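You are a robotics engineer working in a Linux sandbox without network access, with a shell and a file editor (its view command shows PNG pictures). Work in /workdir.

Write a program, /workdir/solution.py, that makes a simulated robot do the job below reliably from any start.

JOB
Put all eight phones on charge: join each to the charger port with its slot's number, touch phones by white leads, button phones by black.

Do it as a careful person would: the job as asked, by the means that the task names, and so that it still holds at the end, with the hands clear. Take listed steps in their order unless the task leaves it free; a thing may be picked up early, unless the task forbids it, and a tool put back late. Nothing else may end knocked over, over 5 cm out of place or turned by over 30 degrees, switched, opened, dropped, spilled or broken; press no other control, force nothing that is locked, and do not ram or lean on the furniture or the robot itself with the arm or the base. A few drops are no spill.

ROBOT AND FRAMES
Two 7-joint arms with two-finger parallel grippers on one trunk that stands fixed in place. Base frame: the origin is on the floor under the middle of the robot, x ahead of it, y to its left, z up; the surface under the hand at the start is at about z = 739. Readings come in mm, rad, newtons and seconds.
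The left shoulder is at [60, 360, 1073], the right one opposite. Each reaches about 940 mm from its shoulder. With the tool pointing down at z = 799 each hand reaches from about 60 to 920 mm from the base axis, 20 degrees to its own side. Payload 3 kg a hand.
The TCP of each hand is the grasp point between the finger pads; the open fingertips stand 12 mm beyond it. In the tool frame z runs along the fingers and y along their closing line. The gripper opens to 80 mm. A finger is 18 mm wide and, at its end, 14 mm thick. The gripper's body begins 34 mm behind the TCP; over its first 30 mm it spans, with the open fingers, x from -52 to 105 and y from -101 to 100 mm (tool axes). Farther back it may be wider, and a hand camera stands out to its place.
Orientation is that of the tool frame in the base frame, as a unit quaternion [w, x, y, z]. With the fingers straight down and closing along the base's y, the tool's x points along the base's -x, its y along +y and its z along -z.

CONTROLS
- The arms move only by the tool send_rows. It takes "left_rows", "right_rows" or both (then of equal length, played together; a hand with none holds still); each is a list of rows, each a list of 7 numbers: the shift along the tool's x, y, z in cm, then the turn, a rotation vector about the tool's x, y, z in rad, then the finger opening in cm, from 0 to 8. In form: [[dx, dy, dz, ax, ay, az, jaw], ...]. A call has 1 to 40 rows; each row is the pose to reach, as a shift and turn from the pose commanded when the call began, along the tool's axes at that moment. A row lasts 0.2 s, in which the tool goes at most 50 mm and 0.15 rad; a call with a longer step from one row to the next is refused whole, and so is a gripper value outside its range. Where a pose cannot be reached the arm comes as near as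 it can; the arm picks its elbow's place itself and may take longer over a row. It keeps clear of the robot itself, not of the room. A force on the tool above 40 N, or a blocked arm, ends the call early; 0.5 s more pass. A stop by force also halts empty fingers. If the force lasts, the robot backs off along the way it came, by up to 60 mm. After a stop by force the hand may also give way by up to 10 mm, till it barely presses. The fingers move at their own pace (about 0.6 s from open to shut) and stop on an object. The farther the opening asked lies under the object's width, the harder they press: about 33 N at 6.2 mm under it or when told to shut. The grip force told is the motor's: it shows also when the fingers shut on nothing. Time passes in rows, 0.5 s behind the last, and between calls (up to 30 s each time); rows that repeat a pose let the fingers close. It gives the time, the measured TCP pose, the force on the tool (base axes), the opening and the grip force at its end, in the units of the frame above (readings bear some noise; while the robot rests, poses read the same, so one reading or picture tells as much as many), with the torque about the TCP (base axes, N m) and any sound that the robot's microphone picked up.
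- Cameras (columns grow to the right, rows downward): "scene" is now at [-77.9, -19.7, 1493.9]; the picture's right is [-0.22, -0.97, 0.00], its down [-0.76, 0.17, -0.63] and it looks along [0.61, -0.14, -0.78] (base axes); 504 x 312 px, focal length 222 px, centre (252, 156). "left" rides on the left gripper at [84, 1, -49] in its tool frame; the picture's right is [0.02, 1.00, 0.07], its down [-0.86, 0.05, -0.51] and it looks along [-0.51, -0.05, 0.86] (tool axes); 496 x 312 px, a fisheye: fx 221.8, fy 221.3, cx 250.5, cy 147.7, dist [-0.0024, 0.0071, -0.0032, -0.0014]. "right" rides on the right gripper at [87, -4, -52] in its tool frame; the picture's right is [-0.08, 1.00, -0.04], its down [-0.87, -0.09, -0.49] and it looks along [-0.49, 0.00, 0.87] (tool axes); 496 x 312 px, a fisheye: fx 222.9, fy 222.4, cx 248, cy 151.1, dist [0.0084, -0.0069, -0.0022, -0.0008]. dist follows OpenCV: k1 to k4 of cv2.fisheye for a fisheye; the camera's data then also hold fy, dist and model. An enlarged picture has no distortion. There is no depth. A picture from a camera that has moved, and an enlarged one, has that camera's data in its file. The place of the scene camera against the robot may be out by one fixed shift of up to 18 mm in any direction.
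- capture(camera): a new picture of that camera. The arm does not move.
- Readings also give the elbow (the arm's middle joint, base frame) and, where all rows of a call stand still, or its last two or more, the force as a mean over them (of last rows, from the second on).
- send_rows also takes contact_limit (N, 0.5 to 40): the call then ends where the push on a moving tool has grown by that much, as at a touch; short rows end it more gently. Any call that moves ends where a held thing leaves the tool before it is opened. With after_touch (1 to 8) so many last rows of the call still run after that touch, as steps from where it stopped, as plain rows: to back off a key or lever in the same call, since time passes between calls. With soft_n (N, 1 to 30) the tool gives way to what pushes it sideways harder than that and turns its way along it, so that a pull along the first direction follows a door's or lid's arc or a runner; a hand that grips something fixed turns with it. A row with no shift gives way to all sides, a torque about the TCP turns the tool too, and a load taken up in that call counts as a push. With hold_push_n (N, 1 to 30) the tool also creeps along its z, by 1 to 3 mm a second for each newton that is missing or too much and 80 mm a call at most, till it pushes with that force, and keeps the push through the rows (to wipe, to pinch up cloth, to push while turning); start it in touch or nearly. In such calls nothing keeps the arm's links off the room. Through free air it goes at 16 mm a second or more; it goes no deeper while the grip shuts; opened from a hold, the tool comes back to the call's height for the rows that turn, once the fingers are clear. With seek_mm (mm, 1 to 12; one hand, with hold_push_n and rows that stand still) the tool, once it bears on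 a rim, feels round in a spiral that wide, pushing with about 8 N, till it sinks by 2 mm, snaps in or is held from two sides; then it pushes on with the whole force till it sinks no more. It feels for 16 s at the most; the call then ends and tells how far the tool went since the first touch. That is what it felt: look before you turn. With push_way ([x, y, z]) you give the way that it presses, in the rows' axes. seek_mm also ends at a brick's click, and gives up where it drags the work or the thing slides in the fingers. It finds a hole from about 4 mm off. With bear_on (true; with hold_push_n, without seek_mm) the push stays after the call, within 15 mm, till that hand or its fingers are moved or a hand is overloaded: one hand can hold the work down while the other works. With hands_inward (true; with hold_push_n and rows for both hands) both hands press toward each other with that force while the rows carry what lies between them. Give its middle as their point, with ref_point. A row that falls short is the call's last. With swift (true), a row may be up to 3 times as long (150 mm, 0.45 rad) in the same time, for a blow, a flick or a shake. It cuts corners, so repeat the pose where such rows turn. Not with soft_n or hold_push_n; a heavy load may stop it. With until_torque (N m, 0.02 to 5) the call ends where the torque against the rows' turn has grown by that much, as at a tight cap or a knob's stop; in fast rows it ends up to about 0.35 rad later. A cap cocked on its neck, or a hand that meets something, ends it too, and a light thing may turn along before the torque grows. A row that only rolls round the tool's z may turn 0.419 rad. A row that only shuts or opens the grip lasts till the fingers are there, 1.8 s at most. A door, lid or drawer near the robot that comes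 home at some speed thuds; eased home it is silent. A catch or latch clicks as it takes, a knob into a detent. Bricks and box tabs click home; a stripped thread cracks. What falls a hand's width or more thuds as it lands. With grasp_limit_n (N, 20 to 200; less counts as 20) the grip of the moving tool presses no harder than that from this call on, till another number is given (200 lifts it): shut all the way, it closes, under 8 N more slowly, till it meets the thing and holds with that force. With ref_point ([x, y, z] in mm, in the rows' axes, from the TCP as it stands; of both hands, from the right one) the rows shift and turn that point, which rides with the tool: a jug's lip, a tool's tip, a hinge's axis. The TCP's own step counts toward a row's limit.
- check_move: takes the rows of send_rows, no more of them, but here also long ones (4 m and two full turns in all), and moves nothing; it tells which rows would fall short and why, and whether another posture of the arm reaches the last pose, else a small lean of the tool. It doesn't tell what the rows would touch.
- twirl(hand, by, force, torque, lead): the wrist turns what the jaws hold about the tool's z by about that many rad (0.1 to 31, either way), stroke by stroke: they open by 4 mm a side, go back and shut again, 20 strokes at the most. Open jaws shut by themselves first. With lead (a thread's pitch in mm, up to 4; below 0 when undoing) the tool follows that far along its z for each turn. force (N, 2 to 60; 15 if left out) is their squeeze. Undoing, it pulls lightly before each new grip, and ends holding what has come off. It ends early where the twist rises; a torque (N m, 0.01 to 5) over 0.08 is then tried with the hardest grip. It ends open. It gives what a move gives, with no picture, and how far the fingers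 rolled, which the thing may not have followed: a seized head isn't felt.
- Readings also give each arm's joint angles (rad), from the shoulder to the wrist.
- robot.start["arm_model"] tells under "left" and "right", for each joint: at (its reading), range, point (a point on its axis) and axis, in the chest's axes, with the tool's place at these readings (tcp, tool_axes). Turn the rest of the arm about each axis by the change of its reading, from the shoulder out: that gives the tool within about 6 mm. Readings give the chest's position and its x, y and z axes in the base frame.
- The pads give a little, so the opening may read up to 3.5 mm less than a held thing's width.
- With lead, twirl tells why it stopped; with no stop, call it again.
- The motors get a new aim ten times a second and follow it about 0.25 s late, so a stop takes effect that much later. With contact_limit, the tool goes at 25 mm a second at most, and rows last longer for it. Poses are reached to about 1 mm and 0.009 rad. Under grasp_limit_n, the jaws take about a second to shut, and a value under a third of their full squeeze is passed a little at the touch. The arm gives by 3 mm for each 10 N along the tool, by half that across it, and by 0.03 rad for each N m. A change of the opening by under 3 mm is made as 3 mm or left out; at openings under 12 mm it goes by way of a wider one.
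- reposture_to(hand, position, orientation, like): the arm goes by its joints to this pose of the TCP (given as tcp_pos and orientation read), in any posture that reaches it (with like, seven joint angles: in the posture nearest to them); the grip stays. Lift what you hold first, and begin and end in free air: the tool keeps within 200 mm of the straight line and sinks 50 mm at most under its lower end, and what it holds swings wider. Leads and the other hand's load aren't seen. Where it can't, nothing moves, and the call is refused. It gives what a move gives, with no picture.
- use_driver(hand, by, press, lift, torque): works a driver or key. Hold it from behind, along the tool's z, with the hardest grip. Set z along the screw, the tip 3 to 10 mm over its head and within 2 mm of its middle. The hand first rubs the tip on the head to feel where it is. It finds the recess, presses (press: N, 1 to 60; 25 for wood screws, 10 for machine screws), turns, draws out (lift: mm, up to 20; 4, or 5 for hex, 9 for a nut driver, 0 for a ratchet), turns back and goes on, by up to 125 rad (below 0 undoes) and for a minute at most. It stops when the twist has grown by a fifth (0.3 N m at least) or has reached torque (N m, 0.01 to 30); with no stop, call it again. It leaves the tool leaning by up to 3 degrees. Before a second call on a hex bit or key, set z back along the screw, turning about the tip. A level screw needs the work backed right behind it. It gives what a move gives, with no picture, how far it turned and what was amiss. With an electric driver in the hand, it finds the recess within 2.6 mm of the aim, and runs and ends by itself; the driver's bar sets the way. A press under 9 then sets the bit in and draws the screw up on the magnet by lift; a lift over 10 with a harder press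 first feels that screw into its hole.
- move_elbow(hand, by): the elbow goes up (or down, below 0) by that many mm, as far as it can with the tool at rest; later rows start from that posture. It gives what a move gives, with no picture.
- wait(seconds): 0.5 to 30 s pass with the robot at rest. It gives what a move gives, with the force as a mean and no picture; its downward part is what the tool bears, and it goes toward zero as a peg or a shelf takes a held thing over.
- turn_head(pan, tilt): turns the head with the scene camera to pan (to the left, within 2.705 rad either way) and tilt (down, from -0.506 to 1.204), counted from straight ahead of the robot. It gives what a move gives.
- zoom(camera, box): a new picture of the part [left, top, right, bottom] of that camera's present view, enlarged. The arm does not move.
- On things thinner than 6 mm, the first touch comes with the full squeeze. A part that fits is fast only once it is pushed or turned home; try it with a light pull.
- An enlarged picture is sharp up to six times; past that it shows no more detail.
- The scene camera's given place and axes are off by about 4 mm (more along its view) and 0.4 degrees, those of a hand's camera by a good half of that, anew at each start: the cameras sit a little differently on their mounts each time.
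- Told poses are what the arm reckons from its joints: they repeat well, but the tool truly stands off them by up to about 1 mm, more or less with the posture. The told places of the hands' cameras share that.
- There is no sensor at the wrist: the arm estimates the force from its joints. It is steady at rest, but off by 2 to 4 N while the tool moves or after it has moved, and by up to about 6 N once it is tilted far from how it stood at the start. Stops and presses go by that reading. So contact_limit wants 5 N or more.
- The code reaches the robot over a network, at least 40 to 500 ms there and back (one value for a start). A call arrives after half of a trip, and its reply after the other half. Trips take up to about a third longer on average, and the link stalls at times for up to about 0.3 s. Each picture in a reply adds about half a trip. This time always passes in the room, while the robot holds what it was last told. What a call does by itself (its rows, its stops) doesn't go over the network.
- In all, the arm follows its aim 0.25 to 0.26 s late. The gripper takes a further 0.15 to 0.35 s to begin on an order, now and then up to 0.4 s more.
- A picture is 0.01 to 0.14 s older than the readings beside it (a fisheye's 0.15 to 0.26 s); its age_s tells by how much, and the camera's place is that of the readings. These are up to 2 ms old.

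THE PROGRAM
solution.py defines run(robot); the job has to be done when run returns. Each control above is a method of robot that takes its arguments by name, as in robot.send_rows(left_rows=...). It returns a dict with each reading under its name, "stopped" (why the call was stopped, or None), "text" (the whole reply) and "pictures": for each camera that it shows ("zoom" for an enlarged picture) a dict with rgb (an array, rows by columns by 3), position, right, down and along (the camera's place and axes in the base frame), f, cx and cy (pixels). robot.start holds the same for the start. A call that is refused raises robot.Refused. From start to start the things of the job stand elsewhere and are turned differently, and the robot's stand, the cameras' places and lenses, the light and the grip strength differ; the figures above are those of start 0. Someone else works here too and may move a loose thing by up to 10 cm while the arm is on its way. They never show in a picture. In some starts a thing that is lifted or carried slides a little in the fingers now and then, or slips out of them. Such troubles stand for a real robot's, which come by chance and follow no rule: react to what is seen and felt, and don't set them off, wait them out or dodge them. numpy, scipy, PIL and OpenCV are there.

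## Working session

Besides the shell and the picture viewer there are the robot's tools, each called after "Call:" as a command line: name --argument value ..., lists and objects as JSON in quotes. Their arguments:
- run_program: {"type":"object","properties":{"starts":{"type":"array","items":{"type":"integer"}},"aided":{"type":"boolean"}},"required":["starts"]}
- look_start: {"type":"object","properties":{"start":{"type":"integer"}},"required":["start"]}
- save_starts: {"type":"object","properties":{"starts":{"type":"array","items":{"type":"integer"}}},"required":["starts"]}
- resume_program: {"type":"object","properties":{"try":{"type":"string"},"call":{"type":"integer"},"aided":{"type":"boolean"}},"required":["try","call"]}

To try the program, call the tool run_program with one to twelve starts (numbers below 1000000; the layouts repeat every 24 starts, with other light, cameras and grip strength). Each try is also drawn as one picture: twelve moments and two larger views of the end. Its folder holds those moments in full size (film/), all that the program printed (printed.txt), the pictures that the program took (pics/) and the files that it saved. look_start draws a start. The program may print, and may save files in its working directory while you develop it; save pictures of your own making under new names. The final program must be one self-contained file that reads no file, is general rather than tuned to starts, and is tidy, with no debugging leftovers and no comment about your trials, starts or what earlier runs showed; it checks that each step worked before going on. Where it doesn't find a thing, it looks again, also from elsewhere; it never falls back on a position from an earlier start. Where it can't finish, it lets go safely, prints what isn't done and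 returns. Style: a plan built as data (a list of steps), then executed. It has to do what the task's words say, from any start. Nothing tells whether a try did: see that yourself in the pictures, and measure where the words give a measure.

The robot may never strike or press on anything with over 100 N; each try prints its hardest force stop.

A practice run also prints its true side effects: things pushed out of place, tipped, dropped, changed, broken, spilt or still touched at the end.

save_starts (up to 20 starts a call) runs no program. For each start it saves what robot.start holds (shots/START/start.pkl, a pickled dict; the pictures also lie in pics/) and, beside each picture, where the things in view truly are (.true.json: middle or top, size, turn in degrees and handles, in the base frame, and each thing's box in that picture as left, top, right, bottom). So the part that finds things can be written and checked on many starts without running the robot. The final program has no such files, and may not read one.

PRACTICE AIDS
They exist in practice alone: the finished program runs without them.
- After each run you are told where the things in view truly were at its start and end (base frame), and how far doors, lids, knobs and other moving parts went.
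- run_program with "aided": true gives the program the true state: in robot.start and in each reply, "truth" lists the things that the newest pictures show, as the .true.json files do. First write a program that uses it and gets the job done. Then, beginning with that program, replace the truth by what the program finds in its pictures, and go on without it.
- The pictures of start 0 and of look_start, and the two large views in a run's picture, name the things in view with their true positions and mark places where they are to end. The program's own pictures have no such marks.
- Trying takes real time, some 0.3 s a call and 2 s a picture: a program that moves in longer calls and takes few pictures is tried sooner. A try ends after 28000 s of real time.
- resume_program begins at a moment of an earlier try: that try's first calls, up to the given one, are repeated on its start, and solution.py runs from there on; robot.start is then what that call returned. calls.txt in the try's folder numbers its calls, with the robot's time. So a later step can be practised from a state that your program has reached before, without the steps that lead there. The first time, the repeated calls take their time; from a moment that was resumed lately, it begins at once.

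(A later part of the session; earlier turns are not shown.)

```bash
cd /workdir && cat parts/80_job.py
```

```text
# ---------------------------------------------------------------- the ways of a lead

HANGING = 435.0   # a lead held this high hangs clear of the bench
LANE_END = 400.0


def spots(xs, ys):
    return list(grid(xs, ys, [0]).reshape(-1, 3))


def lifted_clear(hold):
    """Where the hand goes to lift a lead off the bench, away from the rack."""
    x, y, _ = hold.centre
    return vec(np.clip(x, -70, 180), y if x < -40 else np.sign(y) * max(abs(y), 270), HANGING - min(hold.behind, 160))


def hanging_over(spot):
    return spot + vec(-40, 35, HANGING), attitude(-2.3, 0)


def to_port(arm, port, far_end):
    """The way to set the hanging lead's end down by a spot and lay the lead toward the port.

    The hand comes down as far in front as it can, so that all other cords stay behind it.
    """
    for ahead in (55, 42, 30, 18):
        ending = way_in(port, CHARGER_PLUG, [(-18 - 0.4 * ahead, 30, 95), (-ahead, 12, 25), (-18, 3, 14)])
        if np.sum(arm.strains(arm.postures(ending), in_steps(ending, 40, 0.25)) < 0.6) > 3:
            break
    if ahead < 55: note("AHEAD", ahead)  # dev
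    hang = hanging_over(far_end)
    middle = vec(-70, (hang[0][1] + 2 * ending[0][0][1]) / 3, 200), attitude(-2.5, 0)
    return Way([], [hang, hang, raised(hang, -95), middle], ending)


def to_socket(socket, kind, start):
    ending = way_in(socket, kind, [(-25, 0, 60), (-5, 0, 15)])
    middle = vec(-20, (start[1] + socket[1]) / 2, ending[0][0][2])
    return Way([], [(middle, attitude(np.pi, -0.2))], ending)


def laying_out(hold, side, spot):
    """Ways to lift a lead clear and lay it along the bench, with its plug on a spot and its cord toward one side."""
    high = lifted_clear(hold)
    if hold.behind > SHORT_END:
        yaw, hang, last = hold.plug.yaw, spot + vec(0, 15 * side, high[2]), spot + 140 * side * EY
    else:
        yaw, last = hold.yaw, spot + side * min(hold.behind, 60) * EY
        hang = vec(np.clip(spot[0], -90, 0), side * (min(side * spot[1] + 280, LANE_END) - 70), high[2])
    corner = vec(-70, high[1], high[2]) if side * hang[1] < 200 else (high + hang) / 2
    behind_rack = [raised(hold.pose(), 220)] * int(hold.centre[0] > 150 and abs(hold.centre[1]) < 270)
    least = wrapped(-side * np.pi / 2 - yaw)
    for turned in (least, least - np.copysign(2 * np.pi, least))[:1 + (abs(least) > 2)]:
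        aloft = [(place, hold.tool(share * turned, 0)) for place, share in zip((high, corner, hang), (0, 0.5, 1))]
        end = hold.pose(last, turned)
        yield Way(hold.opening, [*behind_rack, *aloft, aloft[-1], raised(aloft[-1], -75)], [raised(end, 60), end],
                  np.sign(last - hang) * EY)


def shifting(hold, spot, yaw):
    """The way to lay a plugged lead's free end on a spot."""
    end = hold.pose(spot - hold.behind * heading(yaw), wrapped(yaw - hold.yaw))
    return Way(hold.opening, [], [shifted(end, 70 * EZ - 70 * heading(yaw)), end], heading(yaw))


def along_bench(hold, places, height):
    path = [raised(hold.pose(place), height) for place in (hold.centre, *places)]
    return Way(hold.opening, [], [*hold.opening, *path])


def dragging(hold):
    """Ways to draw a lead over the bench, from the wall into the open."""
    for y in np.sign(hold.centre[1]) * vec(400, 370):
        places = [vec(x, y, 0) for x in (min(hold.centre[0], 235), 150 - 0.7 * hold.behind)]
        yield along_bench(hold, places, 1.5 if hold.jaw else 0)


def sliding(hold, chart):
    """Ways to slide a lead out from under others, to where the bench is clearest."""
    cord, others = chart.cord(hold.plug), cv2.GaussianBlur(chart.others(hold.plug), (0, 0), 10)
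    weights = 1 + 2 * (np.abs(4 * np.arange(len(cord)) - FOLD) < 50)

    def cost(shift):
        there = cord + shift
        astray = ((there[:, 0] > AT_WALL) | (there[:, 0] < -150) | (np.abs(there[:, 1]) > 430)
                  | (gap(there[:, None], 0, [*CHARGER, RACK]) < 10))
        return weights @ (10 * chart.read(others, there) + astray) + np.linalg.norm(shift) / 20

    shifts = [length * heading(angle) for length in (70, 120) for angle in np.arange(12) * np.pi / 6]
    return [along_bench(hold, [hold.centre + shift], 10) for shift in sorted(shifts, key=cost)]


# ---------------------------------------------------------------- the job

class Job:
    def __init__(self, robot):
        self.robot = robot
        self.arms = self.left, self.right = Arm(robot, "left"), Arm(robot, "right")
        self.left.other, self.right.other = self.right, self.left
        self.random = np.random.default_rng(0)
        self.sockets = SOCKETS
        self.in_port = {}      # port number: the spot to which its lead's end was laid
        self.in_phone = set()
        self.lane = None       # the latest chart of the left side
        self.tried = []        # the spots and holds used for the present lead
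        self.laid = None       # where a plug was last laid, on top of all others
        self.other_ends = []   # where the other leads' phone plugs lay when the present lead was taken

    def clear_view(self):
        for arm in self.arms:
            if not arm.swing(PARKED):
                raise Setback(f"the {arm.name} arm can't be parked")

    def find_station(self):
        find_station(self.robot, self.arms)
        self.dev_shots()  # dev

    def calibrate(self):
        self.sockets = calibrate(self.arms)

    def dev_shots(self):  # dev
        v = View(self.robot.start["pictures"]["scene"], self.left.frame)  # dev
        for p in ((0, 0, 45), (128, 88, 160), (128, -88, 160)): c = v.pixels(vec(*p)).round().astype(int); self.robot.zoom(camera="scene", box=np.r_[c - (42, 26), c + (42, 26)].tolist())  # dev

    @property
    def obstacles(self):
        """What is in the way of a hand at the bench, with the plugs that stand in the charger."""
        return FIXTURES + [box(PORTS[n] - (12, 10, 0), PORTS[n] + (12, 10, 60)) for n in self.in_port]

    def meeting_place(self, least, most, height):
        """A place in front of the charger, as near to the robot's middle as y may be."""
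        origin, axes = self.left.frame
        middle = (vec(origin[0] - 120, -30, 0) - origin) @ axes
        return vec(-120, np.clip(middle[1], least, most), height)

    def wear(self, spot, reach=60):
        """How often places near this one have been tried in vain."""
        return sum(max(0, 1 - np.linalg.norm((spot - earlier)[:2]) / reach) for earlier in self.tried)

    def charts(self, colour, stands):
        """Charts from one stand after another, each given with its side of the bench."""
        return filter(None, (survey(self.arms, side, stand, colour) for side, stand in stands))

    def reach_for(self, arms, holds, ways):
        """Bring an arm above the first hold from which it can go one of its ways."""
        for hold in holds:
            able = [arm for arm in sorted(arms, key=lambda arm: -arm.side * hold.centre[1])
                    if len(arm.postures(hold.opening))]
            for arm, way, *plans in best_plans((arm, way) for way in islice(ways(hold), 4) for arm in able):
                arm.other.park()
                chain = arm.set_out(way, *plans)
                if chain:
                    self.tried.append(hold.centre)
                    note("reach", arm.name, hold.plug.colour, hold.plug.kind.width, hold.centre, np.degrees(hold.yaw), "hold", hold.behind, hold.skew, hold.lift, "to", way.ending[-1][0])  # dev
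                    return arm, hold, way, chain
        return None, None, None, None

    def crossings(self, chart, plug):
        """Where other leads may lie on a loose one; none count once it has been moved four times."""
        if self.laid is not None:
            nearest = min(chart.chargers + chart.ends, key=lambda other: np.linalg.norm(other.place - self.laid))
            if np.linalg.norm(plug.place - self.laid) < min(120, 50 + np.linalg.norm(nearest.place - self.laid)):
                return []
        found = chart.crossings(plug) if len(self.tried) < 8 else []  # dev
        if len(found): note("CROSSED", plug.place, found[0], found[-1])  # dev
        return chart.crossings(plug) if len(self.tried) < 8 else []

    def move_lead(self, chart, crossings, laying):
        """Take the lead of one of the plugs, each given with its crossings, and lay it elsewhere; returns where."""
        def snags(hold):
            return hold.snags(crossings[hold.plug])

        def ways(hold):
            if hold.behind > BODY and hold.centre[0] > AT_WALL:
                return dragging(hold)
            return sliding(hold, chart) if snags(hold) and len(self.tried) < 3 else laying(hold)

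        rated = [(drawback + snags(hold) * (250 + 1.5 * abs(hold.behind - FOLD))
                  + 150 * self.wear(hold.centre, 30) + self.random.uniform(0, 15), hold)
                 for plug in crossings for drawback, hold in any_holds(chart, plug, self.obstacles)]
        holds = [hold for _, hold in sorted(rated, key=lambda pair: pair[0])]
        arm, hold, way, chain = self.reach_for(self.arms, holds[:20] + holds[20:100:4], ways)
        if not arm:
            note("NOROOM", len(holds))  # dev
            return None
        note("move_lead", arm.name, hold.plug.colour, hold.plug.kind.width, "drag" * (way.away is None), "rake" * (not hold.jaw))  # dev
        on_top = way.away is not None and not snags(hold)
        rise = take_hold(arm, hold)
        if way.away is None:
            arm.follow([raised(pose, rise) for pose in way.ending[2:]], pace=12)
            release(arm)
        else:
            carry(arm, [hold.opening[0], *chain])
            lay_down(arm, raised(way.ending[-1], rise + 2), way.away)
        place = nested(way.ending[-1], relative(hold.plug.pose, hold.pose()))[0] * (1, 1, 0)
        self.laid = place if on_top else None
        self.tried.append(way.ending[-1][0])
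        return place

    def pass_and_plug_in(self, chart, plug, place, mouth, way_on):
        """Take a plug as it lies, pass it to the right hand and seat it; False if it can't be taken so."""
        def start(hold):
            return lifted_clear(hold) if plug.kind is CHARGER_PLUG else hold.opening[0][0]

        def ways(hold):
            held = held_pose(plug, hold.pose(), plug.on_edge * np.pi / 2)
            return (way for way, _ in offers(hold, held, start(hold), place))

        arm, hold, _, _ = self.reach_for([self.left], front_holds(chart, plug, self.obstacles), ways)
        if arm:
            meeting = hold_out(self.left, hold, start(hold), place)
            plug_in(self.right, plug.kind, take_over(self.right, plug.kind, meeting, way_on), way_on.ending, mouth)
        return bool(arm)

    def end_spots(self, number, chart, plug, farthest):
        """Spots for the free end of the lead with this plug, up to so far beside a port, the best first."""
        port = PORTS[number]

        def cost(spot):
            nearer = farthest - (spot - port)[1]
            confusion = sum(np.linalg.norm(spot - other) < 55 for other in self.other_ends)
            crowding = chart.littered(spot, np.pi / 2, (-40, 50), (0.5, 45), plug)
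            return nearer / 150 + abs(spot[0] + 80 + nearer / 4) / 70 + confusion + crowding / 400 + self.wear(spot)

        return sorted(spots([-110, -95, -80, -55], port[1] + np.arange(farthest, 69, -26)), key=cost)

    def loose_plugs(self, colour):
        """Charts with plugs of loose leads, charger plugs if any show. The left side is cleared first."""
        def hopeful(plugs):
            return sorted((plug for plug in plugs if self.wear(plug.place, 20) < 2), key=lambda plug: plug.place[0])

        stands = [OVER_SIDE if colour == "white" and not self.tried else OVER_LANE, OVER_BACK, OVER_SIDE]
        for chart in self.charts(colour, [(side, stand) for stand in stands for side in (1, -1)]):
            self.lane = chart if chart.side > 0 else self.lane
            if hopeful(chart.ends) and not hopeful(chart.chargers):
                others = self.charts(colour, [(chart.side, OVER_BACK)])
                chart = next((other for other in others if hopeful(other.chargers)), chart)
            for plugs in filter(None, (hopeful(chart.chargers), hopeful(chart.ends))):
                yield chart, plugs

    def lay_ready(self, chart, crossings):
        """Move one of the leads to where the left hand can take its plug; False if no hand has room."""
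        first = next(iter(crossings))
        side = 1 if first.place[1] > -60 else -1

        def cost(spot):
            hands = [(spot + vec(0, -15, 12), attitude(np.pi / 2 + spring, 0)) for spring in (-0.6, 0, 0.6)]
            cramped = sum(hand_gap(hand, self.obstacles) < 20 for hand in hands)
            return (cramped / 2 + abs(spot[1] - 190) / 400 + abs(spot[0] + 80) / 100 + self.wear(spot)
                    + (self.lane or chart).littered(spot, np.pi / 2, (-35, 36), (0.5, 40), first) / 300)

        best = sorted(spots([-115, -85], [30, 90, 150, 210]) + spots([-50, 0][:1 + side], [215]), key=cost)[:3]
        return self.move_lead(
            chart, crossings, lambda hold: (way for spot in best for way in laying_out(hold, side, spot))) is not None

    def leave_port(self, number):
        """Withdraw the right hand the way it came, so that a cord that it takes along falls on the bench."""
        self.left.park()
        self.right.travel(self.right.postures([hanging_over(self.in_port[number])]))

    def take_to_port(self, number, chart, plug):
        """Plug a loose lead into a port; False if its plug can't be taken as it lies."""
        port, own_end = PORTS[number], chart.partner(plug)
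        self.other_ends = [end.place for end in chart.ends if end is not own_end]
        far_end = self.end_spots(number, chart, plug, 200)[0]
        note("far end", far_end)  # dev
        way_on = to_port(self.right, port, far_end)
        if self.pass_and_plug_in(chart, plug, self.meeting_place(20, 200, HANGING), port, way_on):
            self.in_port[number], self.tried, self.laid = far_end, [], None
            self.leave_port(number)
        return number in self.in_port

    def plug_charger(self, number):
        for _ in range(5):
            for chart, plugs in self.loose_plugs(COLOURS[number]):
                crossings = {plug: self.crossings(chart, plug) for plug in plugs}
                ready = [plug for plug in plugs if plug.kind is CHARGER_PLUG and chart.side > 0
                         and self.wear(plug.place, 10) <= 1 and min(crossings[plug], default=CORD) > FOLD + 35]
                if any(self.take_to_port(number, chart, plug) for plug in ready):
                    return
                if self.lay_ready(chart, crossings):
                    break
            else:
                break
        raise Setback(f"no {COLOURS[number]} lead could be laid ready")

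    def free_end(self, number):
        """A chart with the phone plug of the lead in that port, if it shows."""
        port, expected = PORTS[number], self.in_port[number]
        for chart in self.charts(COLOURS[number], [(1, OVER_LANE), (1, OVER_SIDE), (-1, OVER_LANE)]):
            taken = [chart.partner(plug) for plug in chart.chargers]
            taken += [end for end in chart.ends for place in self.other_ends if np.linalg.norm(end.place - place) < 8]
            merits = {end: end.likeness + 0.1 * unit(end.place - port) @ heading(end.yaw)
                      - np.linalg.norm(end.place - expected) / 4000
                      for end in chart.ends if end not in taken and np.linalg.norm(end.place - port) < CORD + 30}
            if merits and len(chart.ends) > len(chart.chargers) - (chart.side > 0):
                return chart, max(merits, key=merits.get)
        return None, None

    def plug_phone(self, number):
        port, socket = PORTS[number], self.sockets[number]
        place = self.meeting_place(port[1] - 100, port[1] + 170, 230)
        for _ in range(4):
            chart, plug = self.free_end(number)
            if not plug or self.wear(plug.place, 20) > 2.5:
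                break
            note("free end", plug.place, np.degrees(plug.yaw), "off", plug.place - self.in_port[number])  # dev
            if (self.wear(plug.place, 10) <= 1
                    and self.pass_and_plug_in(chart, plug, place, socket, to_socket(socket, plug.kind, place))):
                return self.in_phone.add(number)
            best = self.end_spots(number, chart, plug, 278)[:3]
            laid = self.move_lead(chart, {plug: []},
                                  lambda hold: (shifting(hold, spot, bearing(spot - port)) for spot in best))
            if laid is None:
                break
            self.in_port[number] = laid
            if "pop" in self.left.heard + self.right.heard:
                raise Setback("the lead was pulled out of its port")
        pull_out(self.right, port)
        raise Setback("the lead's free end could not be taken")

    def connect(self, number):
        try:
            if number not in self.in_port:
                self.plug_charger(number)
                snapshot(self, self.index)  # dev
            self.plug_phone(number)
            self.tried, self.laid = [], None
            self.robot.zoom(camera="scene", box=[170, 80, 334, 200])  # dev
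        except Setback as setback:
            note("SETBACK", setback)  # dev
            self.free_hands(number)
            if "pop" in self.left.heard + self.right.heard:
                self.in_port.pop(number, None)
            self.left.heard = self.right.heard = ""
            raise

    def way_down(self, arm, number):
        """Places by which a lead that is given up comes clear of the others and down to the bench."""
        if "pop" in self.left.heard + self.right.heard:
            self.in_port.pop(number, None)
        if number in self.in_port:
            return [PORTS[number] + (-50, 0, 320), PORTS[number] + (-75, 150, 240), self.in_port[number]]
        hang = vec(-85, 120 + 210 * arm.side, HANGING)
        return [hang, hang - 100 * EZ, vec(-85, 120, 0)]

    def free_hands(self, number):
        """Lay down what a hand still holds."""
        for arm in self.arms:
            for _ in range(2):
                if arm.jaw == 0 and arm.opening > 0.4 and arm.position[2] > 40:
                    with suppress(Setback):
                        put_down(arm, self.way_down(arm, number))
            if arm.jaw == 0 or arm.position[2] < 100:
                release(arm)

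    def withdraw(self):
        for arm in self.arms:
            arm.park()
        self.dev_shots()  # dev
        self.robot.zoom(camera="scene", box=[190, 90, 314, 190])  # dev


PLAN = [("clear_view",), ("find_station",), ("calibrate",),
        *(("connect", number) for number in range(8, 0, -1)),
        ("withdraw",)]
TRIES = 6


def run(robot):  # dev
    try: run_(robot)  # dev
    except Exception: import traceback; note("CRASH"); print(traceback.format_exc()[-700:])  # dev
def run_(robot):
    robot, job, first = dev_start(robot)  # dev
    for job.index, (name, *arguments) in list(enumerate(PLAN))[first:]:
        for attempt in range(TRIES):
            note("STEP", name, *arguments)  # dev
            snapshot(job, job.index)  # dev
            try:
                getattr(job, name)(*arguments)
                break
            except Setback as setback:
                note("setback", setback)  # dev
        else:
            print("Not done:", name, *arguments)
            if name != "connect":
                return job.withdraw()
```

Call:
run_program --starts '[48,49,51,52,53,54,55,57,58,59,60,61]'

```text
start 48: the program ran to its end; ended at 4815 s after 3695 calls; force stops 1, the hardest at 41 N; side effects: ch phone5 tipped; ch phone5 on the floor; ch lead6 b on the floor; picture: runs/031_start48/film.png
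truly, at the start (base frame, mm): charging lead middle [549.0, 139.0, 743.0]; charger plug middle [525.0, 31.0, 745.0], turned 178.0 degrees; phone plug middle [567.0, 31.0, 744.0], turned 178.0 degrees; charging lead middle [744.0, 25.0, 743.0]; charger plug middle [682.0, -67.0, 745.0], turned 157.0 degrees; phone plug middle [722.0, -83.0, 744.0], turned 157.0 degrees; charging lead middle [480.0, -530.0, 743.0]; charger plug middle [473.0, -418.0, 745.0], turned -2.0 degrees; phone plug middle [511.0, -426.0, 744.0], turned -5.0 degrees; charging lead middle [573.0, -573.0, 743.0]; charger plug middle [541.0, -467.0, 745.0], turned 6.0 degrees; phone plug middle [583.0, -464.0, 744.0], turned 6.0 degrees; charging lead middle [382.0, 99.0, 743.0]; charger plug middle [357.0, -9.0, 745.0], turned 178.0 degrees; phone plug middle [399.0, -13.0, 745.0], turned 178.0 degrees; charging lead middle [344.0, 8.0, 743.0]
truly, at the end (base frame, mm): charging lead middle [518.0, -315.0, 871.0]; charger plug middle [458.0, -203.0, 782.0], turned -96.0 degrees; phone plug middle [604.0, -367.0, 915.0], turned 82.0 degrees; charging lead middle [529.0, -242.0, 867.0]; charger plug middle [461.0, -173.0, 782.0], turned -97.0 degrees; phone plug middle [614.0, -279.0, 914.0], turned 83.0 degrees; charging lead middle [540.0, -188.0, 854.0]; charger plug middle [465.0, -143.0, 782.0], turned -95.0 degrees; phone plug middle [624.0, -192.0, 915.0], turned -97.0 degrees; charging lead middle [544.0, -138.0, 852.0]; charger plug middle [469.0, -112.0, 782.0], turned -96.0 degrees; phone plug middle [634.0, -105.0, 915.0], turned -96.0 degrees; charging lead middle [498.0, -321.0, 841.0]; charger plug middle [448.0, -292.0, 782.0], turned -96.0 degrees; phone plug middle [542.0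, -271.0, 877.0], turned 84.0 degrees; charging lead middle [471.0, -368.0, 832.0]
Not done: connect 6
Not done: connect 5

start 49: the program ran to its end; ended at 4268 s after 2849 calls; force stops 5, the hardest at 56 N; side effects: ch phone0 tipped; ch phone6 tipped; ch phone0 on the floor; ch lead5 a on the floor; ch lead5 b on the floor; ch phone6 on the floor; picture: runs/031_start49/film.png
truly, at the start (base frame, mm): charging lead middle [444.0, 23.0, 750.0]; charger plug middle [474.0, -92.0, 751.0], turned -158.0 degrees; phone plug middle [513.0, -51.0, 750.0], turned -161.0 degrees; charging lead middle [627.0, 1.0, 748.0]; charger plug middle [665.0, -103.0, 751.0], turned -149.0 degrees; phone plug middle [700.0, -80.0, 750.0], turned -149.0 degrees; charging lead middle [526.0, -615.0, 748.0]; charger plug middle [498.0, -508.0, 751.0], turned 4.0 degrees; phone plug middle [540.0, -506.0, 750.0], turned 4.0 degrees; charging lead middle [678.0, -606.0, 748.0]; charger plug middle [644.0, -501.0, 751.0], turned 7.0 degrees; phone plug middle [686.0, -497.0, 750.0], turned 7.0 degrees; charging lead middle [324.0, -30.0, 749.0]; charger plug middle [293.0, -136.0, 751.0], turned 175.0 degrees; phone plug middle [335.0, -142.0, 751.0], turned 175.0 degrees; charging lead middle [416.0, 43.0, 749.0]
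truly, at the end (base frame, mm): charging lead middle [539.0, -362.0, 863.0]; charger plug middle [448.0, -269.0, 788.0], turned -86.0 degrees; phone plug middle [621.0, -406.0, 920.0], turned 93.0 degrees; charging lead middle [529.0, -292.0, 862.0]; charger plug middle [447.0, -239.0, 788.0], turned -86.0 degrees; phone plug middle [616.0, -318.0, 921.0], turned 93.0 degrees; charging lead middle [535.0, -221.0, 857.0]; charger plug middle [445.0, -209.0, 788.0], turned -86.0 degrees; phone plug middle [610.0, -230.0, 920.0], turned -87.0 degrees; charging lead middle [318.0, -101.0, 773.0]; charger plug middle [444.0, -177.0, 790.0], turned -86.0 degrees; charging lead middle [505.0, -398.0, 836.0]; charger plug middle [457.0, -389.0, 788.0], turned -86.0 degrees; phone plug middle [549.0, -410.0, 882.0], turned 94.0 degrees; charging lead middle [289.0, -332.0, 10.0]; charger plug middle [272.0, -429.0, 13.0], turned 93.0 degrees
Not done: connect 7
Not done: connect 6
Not done: connect 5
Not done: connect 1

start 51: the program ran to its end; ended at 4002 s after 2902 calls; force stops 4, the hardest at 60 N; side effects: ch phone2 tipped; picture: runs/031_start51/film.png
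truly, at the start (base frame, mm): charging lead middle [568.0, 219.0, 735.0]; charger plug middle [548.0, 110.0, 738.0], turned -179.0 degrees; phone plug middle [590.0, 112.0, 737.0], turned -179.0 degrees; charging lead middle [700.0, 258.0, 735.0]; charger plug middle [633.0, 169.0, 738.0], turned 154.0 degrees; phone plug middle [672.0, 152.0, 737.0], turned 154.0 degrees; charging lead middle [560.0, -445.0, 735.0]; charger plug middle [533.0, -343.0, 738.0], turned 2.0 degrees; phone plug middle [569.0, -333.0, 737.0], turned 0.0 degrees; charging lead middle [755.0, -395.0, 735.0]; charger plug middle [708.0, -295.0, 738.0], turned 14.0 degrees; phone plug middle [749.0, -286.0, 737.0], turned 14.0 degrees; charging lead middle [405.0, 166.0, 735.0]; charger plug middle [399.0, 56.0, 738.0], turned -172.0 degrees; phone plug middle [441.0, 59.0, 738.0], turned -172.0 degrees; charging lead middle [508.0, 285.0, 735.0]
truly, at the end (base frame, mm): charging lead middle [654.0, 367.0, 751.0]; charger plug middle [536.0, 427.0, 745.0], turned 166.0 degrees; phone plug middle [710.0, 404.0, 738.0], turned -168.0 degrees; charging lead middle [590.0, -161.0, 860.0]; charger plug middle [506.0, -63.0, 775.0], turned -92.0 degrees; phone plug middle [660.0, -220.0, 908.0], turned 84.0 degrees; charging lead middle [394.0, 29.0, 754.0]; charger plug middle [508.0, -32.0, 777.0], turned 86.0 degrees; phone plug middle [308.0, 46.0, 612.0], turned -23.0 degrees; charging lead middle [584.0, -57.0, 868.0]; charger plug middle [510.0, -3.0, 775.0], turned -94.0 degrees; phone plug middle [672.0, -44.0, 907.0], turned -94.0 degrees; charging lead middle [545.0, -210.0, 827.0]; charger plug middle [498.0, -183.0, 775.0], turned -94.0 degrees; phone plug middle [588.0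, -215.0, 869.0], turned 87.0 degrees; charging lead middle [549.0, -130.0, 820.0]
Not done: connect 3
Not done: connect 1

start 52: the program ran to its end; ended at 5403 s after 3928 calls; force stops 0; side effects: ch phone2 tipped; picture: runs/031_start52/film.png
truly, at the start (base frame, mm): charging lead middle [615.0, 222.0, 750.0]; charger plug middle [603.0, 113.0, 752.0], turned -175.0 degrees; phone plug middle [645.0, 117.0, 751.0], turned -175.0 degrees; charging lead middle [732.0, 190.0, 750.0]; charger plug middle [737.0, 79.0, 752.0], turned -166.0 degrees; phone plug middle [778.0, 90.0, 751.0], turned -166.0 degrees; charging lead middle [540.0, -476.0, 750.0]; charger plug middle [543.0, -365.0, 752.0], turned -13.0 degrees; phone plug middle [584.0, -376.0, 751.0], turned -13.0 degrees; charging lead middle [743.0, -417.0, 750.0]; charging lead middle [432.0, 185.0, 750.0]; charger plug middle [415.0, 75.0, 752.0], turned -178.0 degrees; phone plug middle [457.0, 74.0, 752.0], turned -178.0 degrees; charging lead middle [537.0, 157.0, 750.0]; charger plug middle [522.0, 47.0, 752.0], turned -177.0 degrees; phone plug middle [564.0, 47.0, 752.0], turned -177.0 degrees
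truly, at the end (base frame, mm): charging lead middle [600.0, -253.0, 874.0]; charger plug middle [532.0, -145.0, 789.0], turned -92.0 degrees; phone plug middle [686.0, -303.0, 922.0], turned 84.0 degrees; charging lead middle [662.0, -31.0, 899.0]; charger plug middle [582.0, -22.0, 771.0], turned -35.0 degrees; phone plug middle [699.0, -39.0, 922.0], turned -94.0 degrees; charging lead middle [616.0, -108.0, 874.0]; charger plug middle [536.0, -87.0, 789.0], turned -93.0 degrees; phone plug middle [698.0, -127.0, 921.0], turned -94.0 degrees; charging lead middle [542.0, -147.0, 803.0]; charger plug middle [494.0, -43.0, 758.0], turned -45.0 degrees; phone plug middle [464.0, -264.0, 759.0], turned -88.0 degrees; charging lead middle [570.0, -289.0, 840.0]; charger plug middle [524.0, -266.0, 789.0], turned -93.0 degrees; phone plug middle [614.0, -298.0, 885.0], turned 86.0 degrees; charging lead middle [577.0, -260.0, 847.0]
Not done: connect 3

start 53: the program ran to its end; ended at 2808 s after 1579 calls; force stops 0; side effects: none; picture: runs/031_start53/film.png
truly, at the start (base frame, mm): charging lead middle [508.0, 172.0, 736.0]; charger plug middle [473.0, 67.0, 738.0], turned 173.0 degrees; phone plug middle [515.0, 63.0, 738.0], turned 173.0 degrees; charging lead middle [719.0, 45.0, 736.0]; phone plug middle [697.0, -64.0, 738.0], turned 152.0 degrees; charging lead middle [440.0, -542.0, 736.0]; charger plug middle [437.0, -431.0, 738.0], turned -9.0 degrees; phone plug middle [478.0, -439.0, 738.0], turned -9.0 degrees; charging lead middle [621.0, -499.0, 736.0]; charger plug middle [592.0, -392.0, 738.0], turned 4.0 degrees; phone plug middle [634.0, -391.0, 738.0], turned 4.0 degrees; charging lead middle [358.0, 123.0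, 736.0]; charger plug middle [327.0, 17.0, 738.0], turned 174.0 degrees; phone plug middle [368.0, 10.0, 738.0], turned 174.0 degrees; charging lead middle [413.0, 234.0, 736.0]; charger plug middle [425.0, 124.0, 738.0], turned -163.0 degrees
truly, at the end (base frame, mm): charging lead middle [495.0, -252.0, 869.0]; charger plug middle [428.0, -139.0, 776.0], turned -95.0 degrees; phone plug middle [576.0, -302.0, 908.0], turned 84.0 degrees; charging lead middle [492.0, -183.0, 848.0]; charger plug middle [431.0, -110.0, 777.0], turned -95.0 degrees; phone plug middle [585.0, -215.0, 908.0], turned -97.0 degrees; charging lead middle [503.0, -119.0, 856.0]; charger plug middle [434.0, -81.0, 776.0], turned -95.0 degrees; phone plug middle [594.0, -128.0, 908.0], turned -96.0 degrees; charging lead middle [500.0, -48.0, 867.0]; charger plug middle [437.0, -50.0, 775.0], turned -95.0 degrees; phone plug middle [603.0, -40.0, 908.0], turned -96.0 degrees; charging lead middle [464.0, -283.0, 828.0]; charger plug middle [416.0, -259.0, 775.0], turned -95.0 degrees; phone plug middle [504.0, -295.0, 870.0], turned 85.0 degrees; charging lead middle [470.0, -250.0, 833.0]

start 54: the program ran to its end; ended at 2607 s after 1855 calls; force stops 0; side effects: none; picture: runs/031_start54/film.png
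truly, at the start (base frame, mm): charging lead middle [554.0, 267.0, 744.0]; charger plug middle [516.0, 163.0, 746.0], turned 171.0 degrees; phone plug middle [558.0, 158.0, 746.0], turned 171.0 degrees; charging lead middle [698.0, 140.0, 744.0]; charging lead middle [525.0, -428.0, 744.0]; charger plug middle [495.0, -321.0, 746.0], turned 5.0 degrees; phone plug middle [537.0, -319.0, 746.0], turned 5.0 degrees; charging lead middle [718.0, -437.0, 744.0]; charger plug middle [696.0, -329.0, 746.0], turned 0.0 degrees; phone plug middle [738.0, -330.0, 746.0], turned 0.0 degrees; charging lead middle [405.0, 196.0, 744.0]; charger plug middle [385.0, 91.0, 746.0], turned 172.0 degrees; phone plug middle [427.0, 82.0, 746.0], turned 172.0 degrees; charging lead middle [475.0, 289.0, 744.0]; charger plug middle [435.0, 186.0, 746.0], turned 170.0 degrees; phone plug middle [476.0, 176.0, 746.0], turned 170.0 degrees
truly, at the end (base frame, mm): charging lead middle [550.0, -168.0, 864.0]; charger plug middle [470.0, -62.0, 784.0], turned -92.0 degrees; phone plug middle [628.0, -215.0, 916.0], turned 87.0 degrees; charging lead middle [550.0, -88.0, 864.0]; charger plug middle [472.0, -32.0, 784.0], turned -92.0 degrees; phone plug middle [632.0, -128.0, 916.0], turned 87.0 degrees; charging lead middle [553.0, -64.0, 880.0]; charger plug middle [474.0, -2.0, 783.0], turned -91.0 degrees; phone plug middle [636.0, -40.0, 916.0], turned -93.0 degrees; charging lead middle [547.0, 7.0, 881.0]; charger plug middle [475.0, 29.0, 783.0], turned -91.0 degrees; phone plug middle [639.0, 48.0, 916.0], turned -93.0 degrees; charging lead middle [538.0, -199.0, 837.0]; charger plug middle [465.0, -182.0, 783.0], turned -91.0 degrees; phone plug middle [556.0, -212.0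, 879.0], turned 88.0 degrees; charging lead middle [513.0, -170.0, 838.0]

start 55: the program ran to its end; ended at 2502 s after 1574 calls; force stops 1, the hardest at 40 N; side effects: none; picture: runs/031_start55/film.png
truly, at the start (base frame, mm): charging lead middle [546.0, 241.0, 735.0]; charger plug middle [507.0, 138.0, 737.0], turned 170.0 degrees; phone plug middle [548.0, 131.0, 736.0], turned 170.0 degrees; charging lead middle [652.0, 233.0, 735.0]; charger plug middle [634.0, 124.0, 737.0], turned -178.0 degrees; phone plug middle [676.0, 126.0, 736.0], turned -178.0 degrees; charging lead middle [467.0, -419.0, 735.0]; charger plug middle [454.0, -309.0, 737.0], turned -4.0 degrees; phone plug middle [496.0, -313.0, 736.0], turned -4.0 degrees; charging lead middle [551.0, -505.0, 735.0]; charger plug middle [523.0, -398.0, 737.0], turned 4.0 degrees; phone plug middle [565.0, -396.0, 736.0], turned 4.0 degrees; charging lead middle [384.0, 296.0, 735.0]; charger plug middle [353.0, 198.0, 737.0], turned 168.0 degrees; phone plug middle [393.0, 187.0, 737.0], turned 168.0 degrees; charging lead middle [393.0, 108.0, 735.0]
truly, at the end (base frame, mm): charging lead middle [515.0, -208.0, 863.0]; charger plug middle [445.0, -97.0, 775.0], turned -96.0 degrees; phone plug middle [594.0, -260.0, 907.0], turned 84.0 degrees; charging lead middle [518.0, -132.0, 865.0]; charger plug middle [449.0, -68.0, 774.0], turned -94.0 degrees; phone plug middle [602.0, -173.0, 907.0], turned 83.0 degrees; charging lead middle [537.0, -42.0, 877.0]; charger plug middle [455.0, -8.0, 774.0], turned -96.0 degrees; phone plug middle [621.0, 3.0, 906.0], turned -96.0 degrees; charging lead middle [522.0, -105.0, 876.0]; charger plug middle [451.0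, -38.0, 774.0], turned -95.0 degrees; phone plug middle [611.0, -86.0, 906.0], turned -96.0 degrees; charging lead middle [449.0, -257.0, 853.0]; charger plug middle [433.0, -217.0, 774.0], turned -96.0 degrees; phone plug middle [521.0, -252.0, 868.0], turned 84.0 degrees; charging lead middle [476.0, -213.0, 828.0]

start 57: the program ran to its end; ended at 2623 s after 1598 calls; force stops 0; side effects: none; picture: runs/031_start57/film.png
truly, at the start (base frame, mm): charging lead middle [513.0, 236.0, 750.0]; charger plug middle [500.0, 126.0, 753.0], turned -176.0 degrees; phone plug middle [542.0, 130.0, 752.0], turned -176.0 degrees; charging lead middle [661.0, 292.0, 750.0]; charger plug middle [632.0, 185.0, 753.0], turned 176.0 degrees; phone plug middle [674.0, 183.0, 752.0], turned 176.0 degrees; charging lead middle [537.0, -406.0, 750.0]; charger plug middle [535.0, -295.0, 753.0], turned -10.0 degrees; phone plug middle [576.0, -304.0, 752.0], turned -10.0 degrees; charging lead middle [780.0, -397.0, 750.0]; charger plug middle [722.0, -307.0, 753.0], turned 29.0 degrees; phone plug middle [759.0, -287.0, 752.0], turned 29.0 degrees; charging lead middle [331.0, 132.0, 750.0]; charger plug middle [322.0, 21.0, 753.0], turned -174.0 degrees; phone plug middle [364.0, 23.0, 753.0], turned -174.0 degrees; charging lead middle [382.0, 196.0, 750.0]
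truly, at the end (base frame, mm): charging lead middle [566.0, -92.0, 873.0]; charger plug middle [477.0, -35.0, 790.0], turned -83.0 degrees; phone plug middle [649.0, -107.0, 922.0], turned 95.0 degrees; charging lead middle [575.0, -158.0, 865.0]; charger plug middle [480.0, -65.0, 790.0], turned -84.0 degrees; phone plug middle [657.0, -194.0, 922.0], turned 94.0 degrees; charging lead middle [545.0, -41.0, 879.0]; charger plug middle [475.0, -5.0, 790.0], turned -84.0 degrees; phone plug middle [640.0, -19.0, 922.0], turned -85.0 degrees; charging lead middle [558.0, 10.0, 866.0]; charger plug middle [472.0, 26.0, 790.0], turned -84.0 degrees; phone plug middle [633.0, 68.0, 922.0], turned -85.0 degrees; charging lead middle [541.0, -198.0, 843.0]; charger plug middle [492.0, -184.0, 790.0], turned -84.0 degrees; phone plug middle [585.0, -201.0, 886.0], turned 95.0 degrees; charging lead middle [529.0, -111.0, 845.0]

start 58: the program ran to its end; ended at 4056 s after 2515 calls; force stops 0; side effects: none; picture: runs/031_start58/film.png
truly, at the start (base frame, mm): charging lead middle [529.0, 305.0, 734.0]; charger plug middle [502.0, 197.0, 736.0], turned 177.0 degrees; phone plug middle [544.0, 196.0, 735.0], turned 177.0 degrees; charging lead middle [756.0, 160.0, 734.0]; phone plug middle [751.0, 48.0, 735.0], turned 152.0 degrees; charging lead middle [558.0, -411.0, 734.0]; charger plug middle [549.0, -299.0, 736.0], turned 3.0 degrees; phone plug middle [569.0, -308.0, 735.0], turned 1.0 degrees; charging lead middle [630.0, -384.0, 734.0]; charger plug middle [614.0, -274.0, 736.0], turned -2.0 degrees; phone plug middle [656.0, -277.0, 735.0], turned -2.0 degrees; charging lead middle [376.0, 297.0, 735.0]; charger plug middle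 [335.0, 192.0, 736.0], turned 172.0 degrees; phone plug middle [376.0, 186.0, 736.0], turned 169.0 degrees; charging lead middle [385.0, 200.0, 734.0]; charger plug middle [378.0, 84.0, 736.0], turned -171.0 degrees
truly, at the end (base frame, mm): charging lead middle [569.0, -57.0, 860.0]; charger plug middle [480.0, -9.0, 773.0], turned -88.0 degrees; phone plug middle [645.0, -93.0, 906.0], turned 92.0 degrees; charging lead middle [557.0, 1.0, 855.0]; charger plug middle [478.0, 22.0, 773.0], turned -88.0 degrees; phone plug middle [644.0, -5.0, 905.0], turned 92.0 degrees; charging lead middle [564.0, 24.0, 873.0]; charger plug middle [478.0, 53.0, 773.0], turned -88.0 degrees; phone plug middle [641.0, 84.0, 905.0], turned -89.0 degrees; charging lead middle [569.0, -142.0, 867.0]; charger plug middle [480.0, -38.0, 773.0], turned -88.0 degrees; phone plug middle [647.0, -181.0, 906.0], turned -88.0 degrees; charging lead middle [529.0, -171.0, 822.0]; charger plug middle [483.0, -158.0, 773.0], turned -88.0 degrees; phone plug middle [575.0, -182.0, 867.0], turned 92.0 degrees; charging lead middle [521.0, -148.0, 824.0]

start 59: the program ran to its end; ended at 3103 s after 1579 calls; force stops 0; side effects: none; picture: runs/031_start59/film.png
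truly, at the start (base frame, mm): charging lead middle [545.0, 282.0, 738.0]; charger plug middle [532.0, 172.0, 740.0], turned -176.0 degrees; phone plug middle [574.0, 177.0, 740.0], turned -176.0 degrees; charging lead middle [772.0, 296.0, 738.0]; charger plug middle [731.0, 200.0, 740.0], turned 155.0 degrees; phone plug middle [770.0, 184.0, 740.0], turned 155.0 degrees; charging lead middle [635.0, -436.0, 738.0]; charger plug middle [590.0, -335.0, 740.0], turned 13.0 degrees; phone plug middle [632.0, -326.0, 740.0], turned 13.0 degrees; charging lead middle [740.0, -403.0, 738.0]; charger plug middle [749.0, -293.0, 740.0], turned -15.0 degrees; phone plug middle [789.0, -305.0, 740.0], turned -15.0 degrees; charging lead middle [401.0, 183.0, 738.0]; charger plug middle [366.0, 76.0, 740.0], turned 173.0 degrees; phone plug middle [408.0, 71.0, 740.0], turned 173.0 degrees; charging lead middle [463.0, 229.0, 738.0]
truly, at the end (base frame, mm): charging lead middle [623.0, -140.0, 868.0]; charger plug middle [530.0, -54.0, 777.0], turned -83.0 degrees; phone plug middle [709.0, -183.0, 910.0], turned 96.0 degrees; charging lead middle [619.0, -71.0, 854.0]; charger plug middle [528.0, -25.0, 779.0], turned -83.0 degrees; phone plug middle [700.0, -96.0, 910.0], turned -83.0 degrees; charging lead middle [614.0, -42.0, 868.0]; charger plug middle [524.0, 5.0, 777.0], turned -83.0 degrees; phone plug middle [691.0, -8.0, 910.0], turned -84.0 degrees; charging lead middle [605.0, 20.0, 886.0]; charger plug middle [521.0, 35.0, 777.0], turned -84.0 degrees; phone plug middle [681.0, 79.0, 910.0], turned -84.0 degrees; charging lead middle [593.0, -187.0, 829.0]; charger plug middle [544.0, -174.0, 777.0], turned -83.0 degrees; phone plug middle [638.0,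 -191.0, 872.0], turned 96.0 degrees; charging lead middle [582.0, -162.0, 829.0]

start 60: the program ran to its end; ended at 3012 s after 1840 calls; force stops 0; side effects: none; picture: runs/031_start60/film.png
truly, at the start (base frame, mm): charging lead middle [577.0, 214.0, 733.0]; charger plug middle [547.0, 107.0, 735.0], turned 175.0 degrees; phone plug middle [589.0, 105.0, 735.0], turned 175.0 degrees; charging lead middle [742.0, 192.0, 733.0]; charger plug middle [705.0, 88.0, 735.0], turned 171.0 degrees; phone plug middle [746.0, 82.0, 735.0], turned 171.0 degrees; charging lead middle [500.0, -434.0, 733.0]; charger plug middle [507.0, -324.0, 735.0], turned -15.0 degrees; phone plug middle [548.0, -336.0, 735.0], turned -15.0 degrees; charging lead middle [687.0, -367.0, 733.0]; phone plug middle [738.0, -271.0, 735.0], turned -17.0 degrees; charging lead middle [438.0, 195.0, 733.0]; charger plug middle [387.0, 97.0, 735.0], turned 163.0 degrees; phone plug middle [426.0, 82.0, 736.0], turned 163.0 degrees; charging lead middle [509.0, 245.0, 733.0]; charger plug middle [460.0, 146.0, 735.0], turned 165.0 degrees
truly, at the end (base frame, mm): charging lead middle [569.0, -225.0, 846.0]; charger plug middle [498.0, -115.0, 773.0], turned -95.0 degrees; phone plug middle [644.0, -278.0, 905.0], turned 83.0 degrees; charging lead middle [577.0, -161.0, 858.0]; charger plug middle [501.0, -85.0, 773.0], turned -95.0 degrees; phone plug middle [654.0, -191.0, 905.0], turned 84.0 degrees; charging lead middle [572.0, -93.0, 851.0]; charger plug middle [504.0, -54.0, 773.0], turned -95.0 degrees; phone plug middle [664.0, -104.0, 905.0], turned -98.0 degrees; charging lead middle [598.0, -55.0, 844.0]; charger plug middle [508.0, -24.0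, 775.0], turned -95.0 degrees; phone plug middle [673.0, -16.0, 905.0], turned 83.0 degrees; charging lead middle [533.0, -249.0, 825.0]; charger plug middle [484.0, -234.0, 773.0], turned -95.0 degrees; phone plug middle [573.0, -270.0, 867.0], turned 84.0 degrees; charging lead middle [548.0, -182.0, 826.0]
Not done: connect 5

start 61: the program ran to its end; ended at 2525 s after 1726 calls; force stops 0; side effects: none; picture: runs/031_start61/film.png
truly, at the start (base frame, mm): charging lead middle [605.0, 112.0, 747.0]; charger plug middle [606.0, 1.0, 747.0], turned -168.0 degrees; phone plug middle [646.0, 11.0, 747.0], turned -166.0 degrees; charging lead middle [751.0, 119.0, 745.0]; charger plug middle [767.0, 9.0, 747.0], turned -161.0 degrees; phone plug middle [807.0, 24.0, 747.0], turned -161.0 degrees; charging lead middle [564.0, -484.0, 746.0]; charger plug middle [574.0, -373.0, 747.0], turned -22.0 degrees; phone plug middle [613.0, -390.0, 747.0], turned -22.0 degrees; charging lead middle [717.0, -542.0, 745.0]; charger plug middle [729.0, -432.0, 747.0], turned -17.0 degrees; phone plug middle [769.0, -446.0, 747.0], turned -17.0 degrees; charging lead middle [500.0, 31.0, 745.0]; charger plug middle [431.0, -56.0, 747.0], turned 152.0 degrees; phone plug middle [467.0, -78.0, 748.0], turned 152.0 degrees; charging lead middle [560.0, 145.0, 746.0]
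truly, at the end (base frame, mm): charging lead middle [624.0, -277.0, 863.0]; charger plug middle [552.0, -169.0, 785.0], turned 87.0 degrees; phone plug middle [705.0, -326.0, 917.0], turned 86.0 degrees; charging lead middle [630.0, -198.0, 879.0]; charger plug middle [554.0, -140.0, 785.0], turned 86.0 degrees; phone plug middle [712.0, -239.0, 917.0], turned 86.0 degrees; charging lead middle [620.0, -72.0, 879.0]; charger plug middle [558.0, -79.0, 785.0], turned -94.0 degrees; phone plug middle [723.0, -63.0, 917.0], turned -94.0 degrees; charging lead middle [641.0, -131.0, 857.0]; charger plug middle [556.0, -109.0, 785.0], turned -94.0 degrees; phone plug middle [717.0, -151.0, 917.0], turned -94.0 degrees; charging lead middle [589.0, -298.0, 832.0]; charger plug middle [544.0, -289.0, 785.0], turned -94.0 degrees; phone plug middle [633.0, -321.0, 880.0], turned 87.0 degrees; charging lead middle [578.0, -245.0, 829.0]
```

```bash
cd /workdir && cat dev/sum.py && python dev/sum.py 031
```

```text
"""sum.py RUN [starts]: one compact line of events for each try"""
import sys,glob,re
CODES={"free end":"END","met something above the b":"MET","do not hold":"HOLD","not where":"GONE","another kind":"KIND","was stopped":"STOP","not go in":"NOGO","not snap":"NOSNAP","has room":"ROOM","laid ready":"READY","to be seen":"NONE"}
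for f in sorted(glob.glob(f'/workdir/runs/{sys.argv[1]}_start*/log.txt'),key=lambda f:int(re.findall(r'start(\d+)',f)[0])):
    s=re.findall(r'start(\d+)',f)[0]
    if sys.argv[2:] and s not in sys.argv[2:]: continue
    out=[];probes=0;cur=None;seen={}
    for l in open(f):
        m=re.match(r'\[(\d+) (\d+)s\] +(.*)',l)
        if not m: continue
        c,t,x=m.groups(); w=x.split()
        if x.startswith('STEP connect'):
            if w[2]!=cur: out.append(f'#{w[2]}@{c}'); seen={}
            cur=w[2]
        elif w[0]=='rock':
            if out[-1]!='r': out.append('r')
        elif w[0]=='probe': probes+=1
        elif w[0]=='SEATED': out.append(('C' if w[1]=='16' else 'P')+(str(probes) if probes>1 else '')); probes=0
        elif w[0]=='move_lead': out.append('m' if w[3]=='16' else 's')
        elif w[0]=='SETBACK': out.append(f'!{c}:'+next((v for k,v in CODES.items() if k in x),' '.join(w[1:]).replace('the ','')[:20])); probes=0
        elif w[0] in('UNPLUG','PRESS','REFUSED','CANNOT','STOPPED','SHORT','FORCE','PULLED','MOVED','EMPTY','HEARD','ROLLED'):
            if w[0] in seen: out[seen[w[0]]]=out[seen[w[0]]].rstrip('+')+'+'
            else: seen[w[0]]=len(out); out.append(f'{w[0]}@{c}')
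    print(s,f'({t}s):',re.sub(r'\b([ms]) (?=[ms]\b)',r'\1',' '.join(out)))
48 (4812s): #8@42 C SHORT@136 P #7@217 C P #6@391 m C STOPPED@608 !608:STOP UNPLUG@658 HEARD@664+ !665:END mm C r !1302:NOGO r !1666:NOGO r !2095:NOGO r !2558:NOGO #5@2575 s FORCE@2620+ STOPPED@2622+ HEARD@2622+ !2622:STOP s !2663:STOP s !2708:STOP !2763:READY !2815:READY !2868:READY #4@2868 REFUSED@2904 C P #3@3034 m C P #2@3230 m r C P2 #1@3463 m C ROLLED@3627 REFUSED@3636+ P
49 (4262s): #8@43 C P #7@216 m C UNPLUG@351+ HEARD@359+ !360:END m C !535:END m ROLLED@627 C s r STOPPED@821 !821:STOP ss !976:END !1041:READY !1091:READY #6@1091 !1141:READY !1190:READY !1238:READY !1286:READY !1336:READY !1385:READY #5@1385 !1434:READY !1485:READY !1535:READY !1584:READY !1633:READY !1682:READY #4@1682 m REFUSED@1755+ C SHORT@1820 P #3@1898 m C P #2@2091 m C P #1@2307 m C STOPPED@2521+ !2521:STOP HEARD@2539+ ssss !2666:lead was pulled out  s FORCE@2713+ !2715:STOP s !2757:STOP s !2796:STOP !2844:READY
51 (3995s): #8@41 C P #7@209 m C P #6@402 m C P #5@621 m C P #4@838 C P #3@1008 m C FORCE@1203 STOPPED@1214+ r !1455:NOGO s ROLLED@1521+ !1547:HOLD s HEARD@1599+ !1599:left arm met somethi m C r !2095:NOGO UNPLUG@2140 !2147:END C !2287:HOLD #2@2303 mm C P #1@2545 s FORCE@2582 STOPPED@2583 HEARD@2583 !2583:STOP m !2638:HOLD s !2701:HOLD s !2763:HOLD s !2828:HOLD s !2892:HOLD
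52 (5397s): #8@42 C r P #7@209 C P #6@372 m C P #5@589 m C2 P #4@818 STOPPED@843 !843:STOP C P #3@1013 REFUSED@1042+ r C r !1424:NOGO r !1808:NOGO s r !2217:NOGO HEARD@2235+ ROLLED@2256 r !2600:NOGO r !2975:NOGO FORCE@2979 ssss UNPLUG@3134 !3142:END #2@3156 m C UNPLUG@3324 HEARD@3331+ !3332:END msm C ROLLED@3599 REFUSED@3608 P #1@3652 m r C ss ROLLED@3869 REFUSED@3878 FORCE@3895+ HEARD@3897 P STOPPED@3919
53 (2802s): #8@42 C SHORT@131 P #7@211 C SHORT@299 P #6@374 m REFUSED@481 C P #5@587 m r C P #4@807 C P #3@972 m C P #2@1156 m r C P #1@1366 m C ROLLED@1520 REFUSED@1529 P
54 (2602s): #8@42 C r P #7@210 C r P #6@376 m C P #5@588 m C7 P #4@900 C P #3@1069 m C P #2@1265 m C ROLLED@1425 REFUSED@1434 r P #1@1479 mm C2 P7
55 (2495s): #8@42 C P #7@206 STOPPED@228 !228:STOP C r P #6@394 m C P #5@603 m C P #4@814 r C P #3@982 REFUSED@1016 C P #2@1145 m C ROLLED@1305 REFUSED@1314 P #1@1357 m C ROLLED@1516 P
57 (2616s): #8@42 C P #7@212 C P #6@378 C P #5@543 m C P #4@759 C P #3@930 m C P #2@1135 m C P #1@1348 mm C P
58 (4048s): #8@42 C P #7@210 C P #6@374 m C P #5@590 m r C P #4@800 r !1023:NOGO HEARD@1051 m !1307:NOGO !1537:NOGO m C7 P #3@1863 m !1881:MET m r PRESS@2009 ROLLED@2049 P2 #2@2100 m REFUSED@2156 r C r P #1@2289 m C ROLLED@2440 P2
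59 (3093s): #8@42 C P #7@205 r C P #6@366 m C P #5@579 m C P #4@792 C P #3@958 m C r P #2@1146 m C ROLLED@1309 REFUSED@1317 P #1@1362 m C ROLLED@1522 P
60 (3004s): #8@42 C P #7@213 C P #6@380 m HEARD@432 m r C P #5@653 !702:READY !749:READY !797:READY !845:READY !893:READY !940:READY #4@940 STOPPED@965 !965:STOP C r P #3@1137 m C P #2@1344 m C r P #1@1558 mm C FORCE@1755+ STOPPED@1757 HEARD@1757 !1757:STOP ROLLED@1781 REFUSED@1790 P
61 (2520s): #8@41 m C P #7@233 m C P #6@434 m C P #5@647 m C P #4@852 m r C ROLLED@1012 REFUSED@1021 P #3@1064 m C ROLLED@1214 REFUSED@1223 P #2@1266 m C ROLLED@1429 P2 #1@1503 m C ROLLED@1665 REFUSED@1674 P
```

```bash
cd /workdir && cat dev/end.py dev/lg.py dev/calls.py; python dev/end.py 031
```

```text
"""end.py RUN [starts]: last pictures"""
exec(open('/workdir/dev/lib.py').read())
ims=[]
for d in sorted(glob.glob(f'/workdir/runs/{sys.argv[1]}_start*'),key=lambda f:int(f.split('start')[-1])):
    s=d.split('start')[-1]
    if sys.argv[2:] and s not in sys.argv[2:]: continue
    f=sorted(glob.glob(d+'/pics/*_zoom.png'),key=lambda f:int(os.path.basename(f).split('_')[0]))[-1]
    ims.append(label(cv2.resize(cv2.imread(f)[...,::-1],(450,362),interpolation=cv2.INTER_AREA),s))
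save(tile(ims,min(3,len(ims)) if len(ims)!=4 else 2))
"""lg.py RUN START FROM TO [regex]: the log, compact"""
import sys,re
run,s,a,b=sys.argv[1:5]; pat=sys.argv[5] if sys.argv[5:] else '^(?!fit|partners|plans)'
for l in open(f'/workdir/runs/{run}_start{s}/log.txt'):
    m=re.match(r'\[(\d+) (\d+)s\] +(.*)',l)
    if m and int(a)<=int(m.group(1))<=int(b) and re.search(pat,m.group(3)):
        x=re.sub(r'(-?\d{2,})\.\d*',lambda k:str(round(float(k.group(0)))),m.group(3)); x=re.sub(r'([1-9]\.\d)\d',r'\1',x)
        print(m.group(1),re.sub(r' +',' ',x).replace('[ ','[').replace(' ]',']')[:200])
"""calls.py RUN START FROM TO: moves in the bench frame"""
exec(open('/workdir/dev/lib.py').read())
run=f'{sys.argv[1]}_start{sys.argv[2]}'; a,b=map(int,sys.argv[3:5]); o,A=state(run,a)['arms']['right']['frame']
for c,n,k,r in trace(run):
    if a<=c<=b and 'left_tcp_pos' in r and n!='zoom':
        h='left' if 'left_rows' in k or k.get('hand')=='left' else 'right'
        T=A.T@Rotation.from_quat(np.roll(r[h+'_orientation'],-1)).as_matrix(); f=np.array(r[h+'_contact_force'])@A
        print(c,h[0],n[:3],*((vec(*r[h+'_tcp_pos'])-o)@A).round().astype(int),'cam',round(np.degrees(bearing(plumb(T)[:,0]))),'tilt',round(np.degrees(np.arccos(-T[2,2]))),'jaw',round(r[h+'_grip_width']),*(['F',*f.round().astype(int)] if np.linalg.norm(f)>7 else []),r.get('heard') or '',(re.findall(r'row \d+|\d+ N',r['stopped'] or '') or r['stopped'] or ''))
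```

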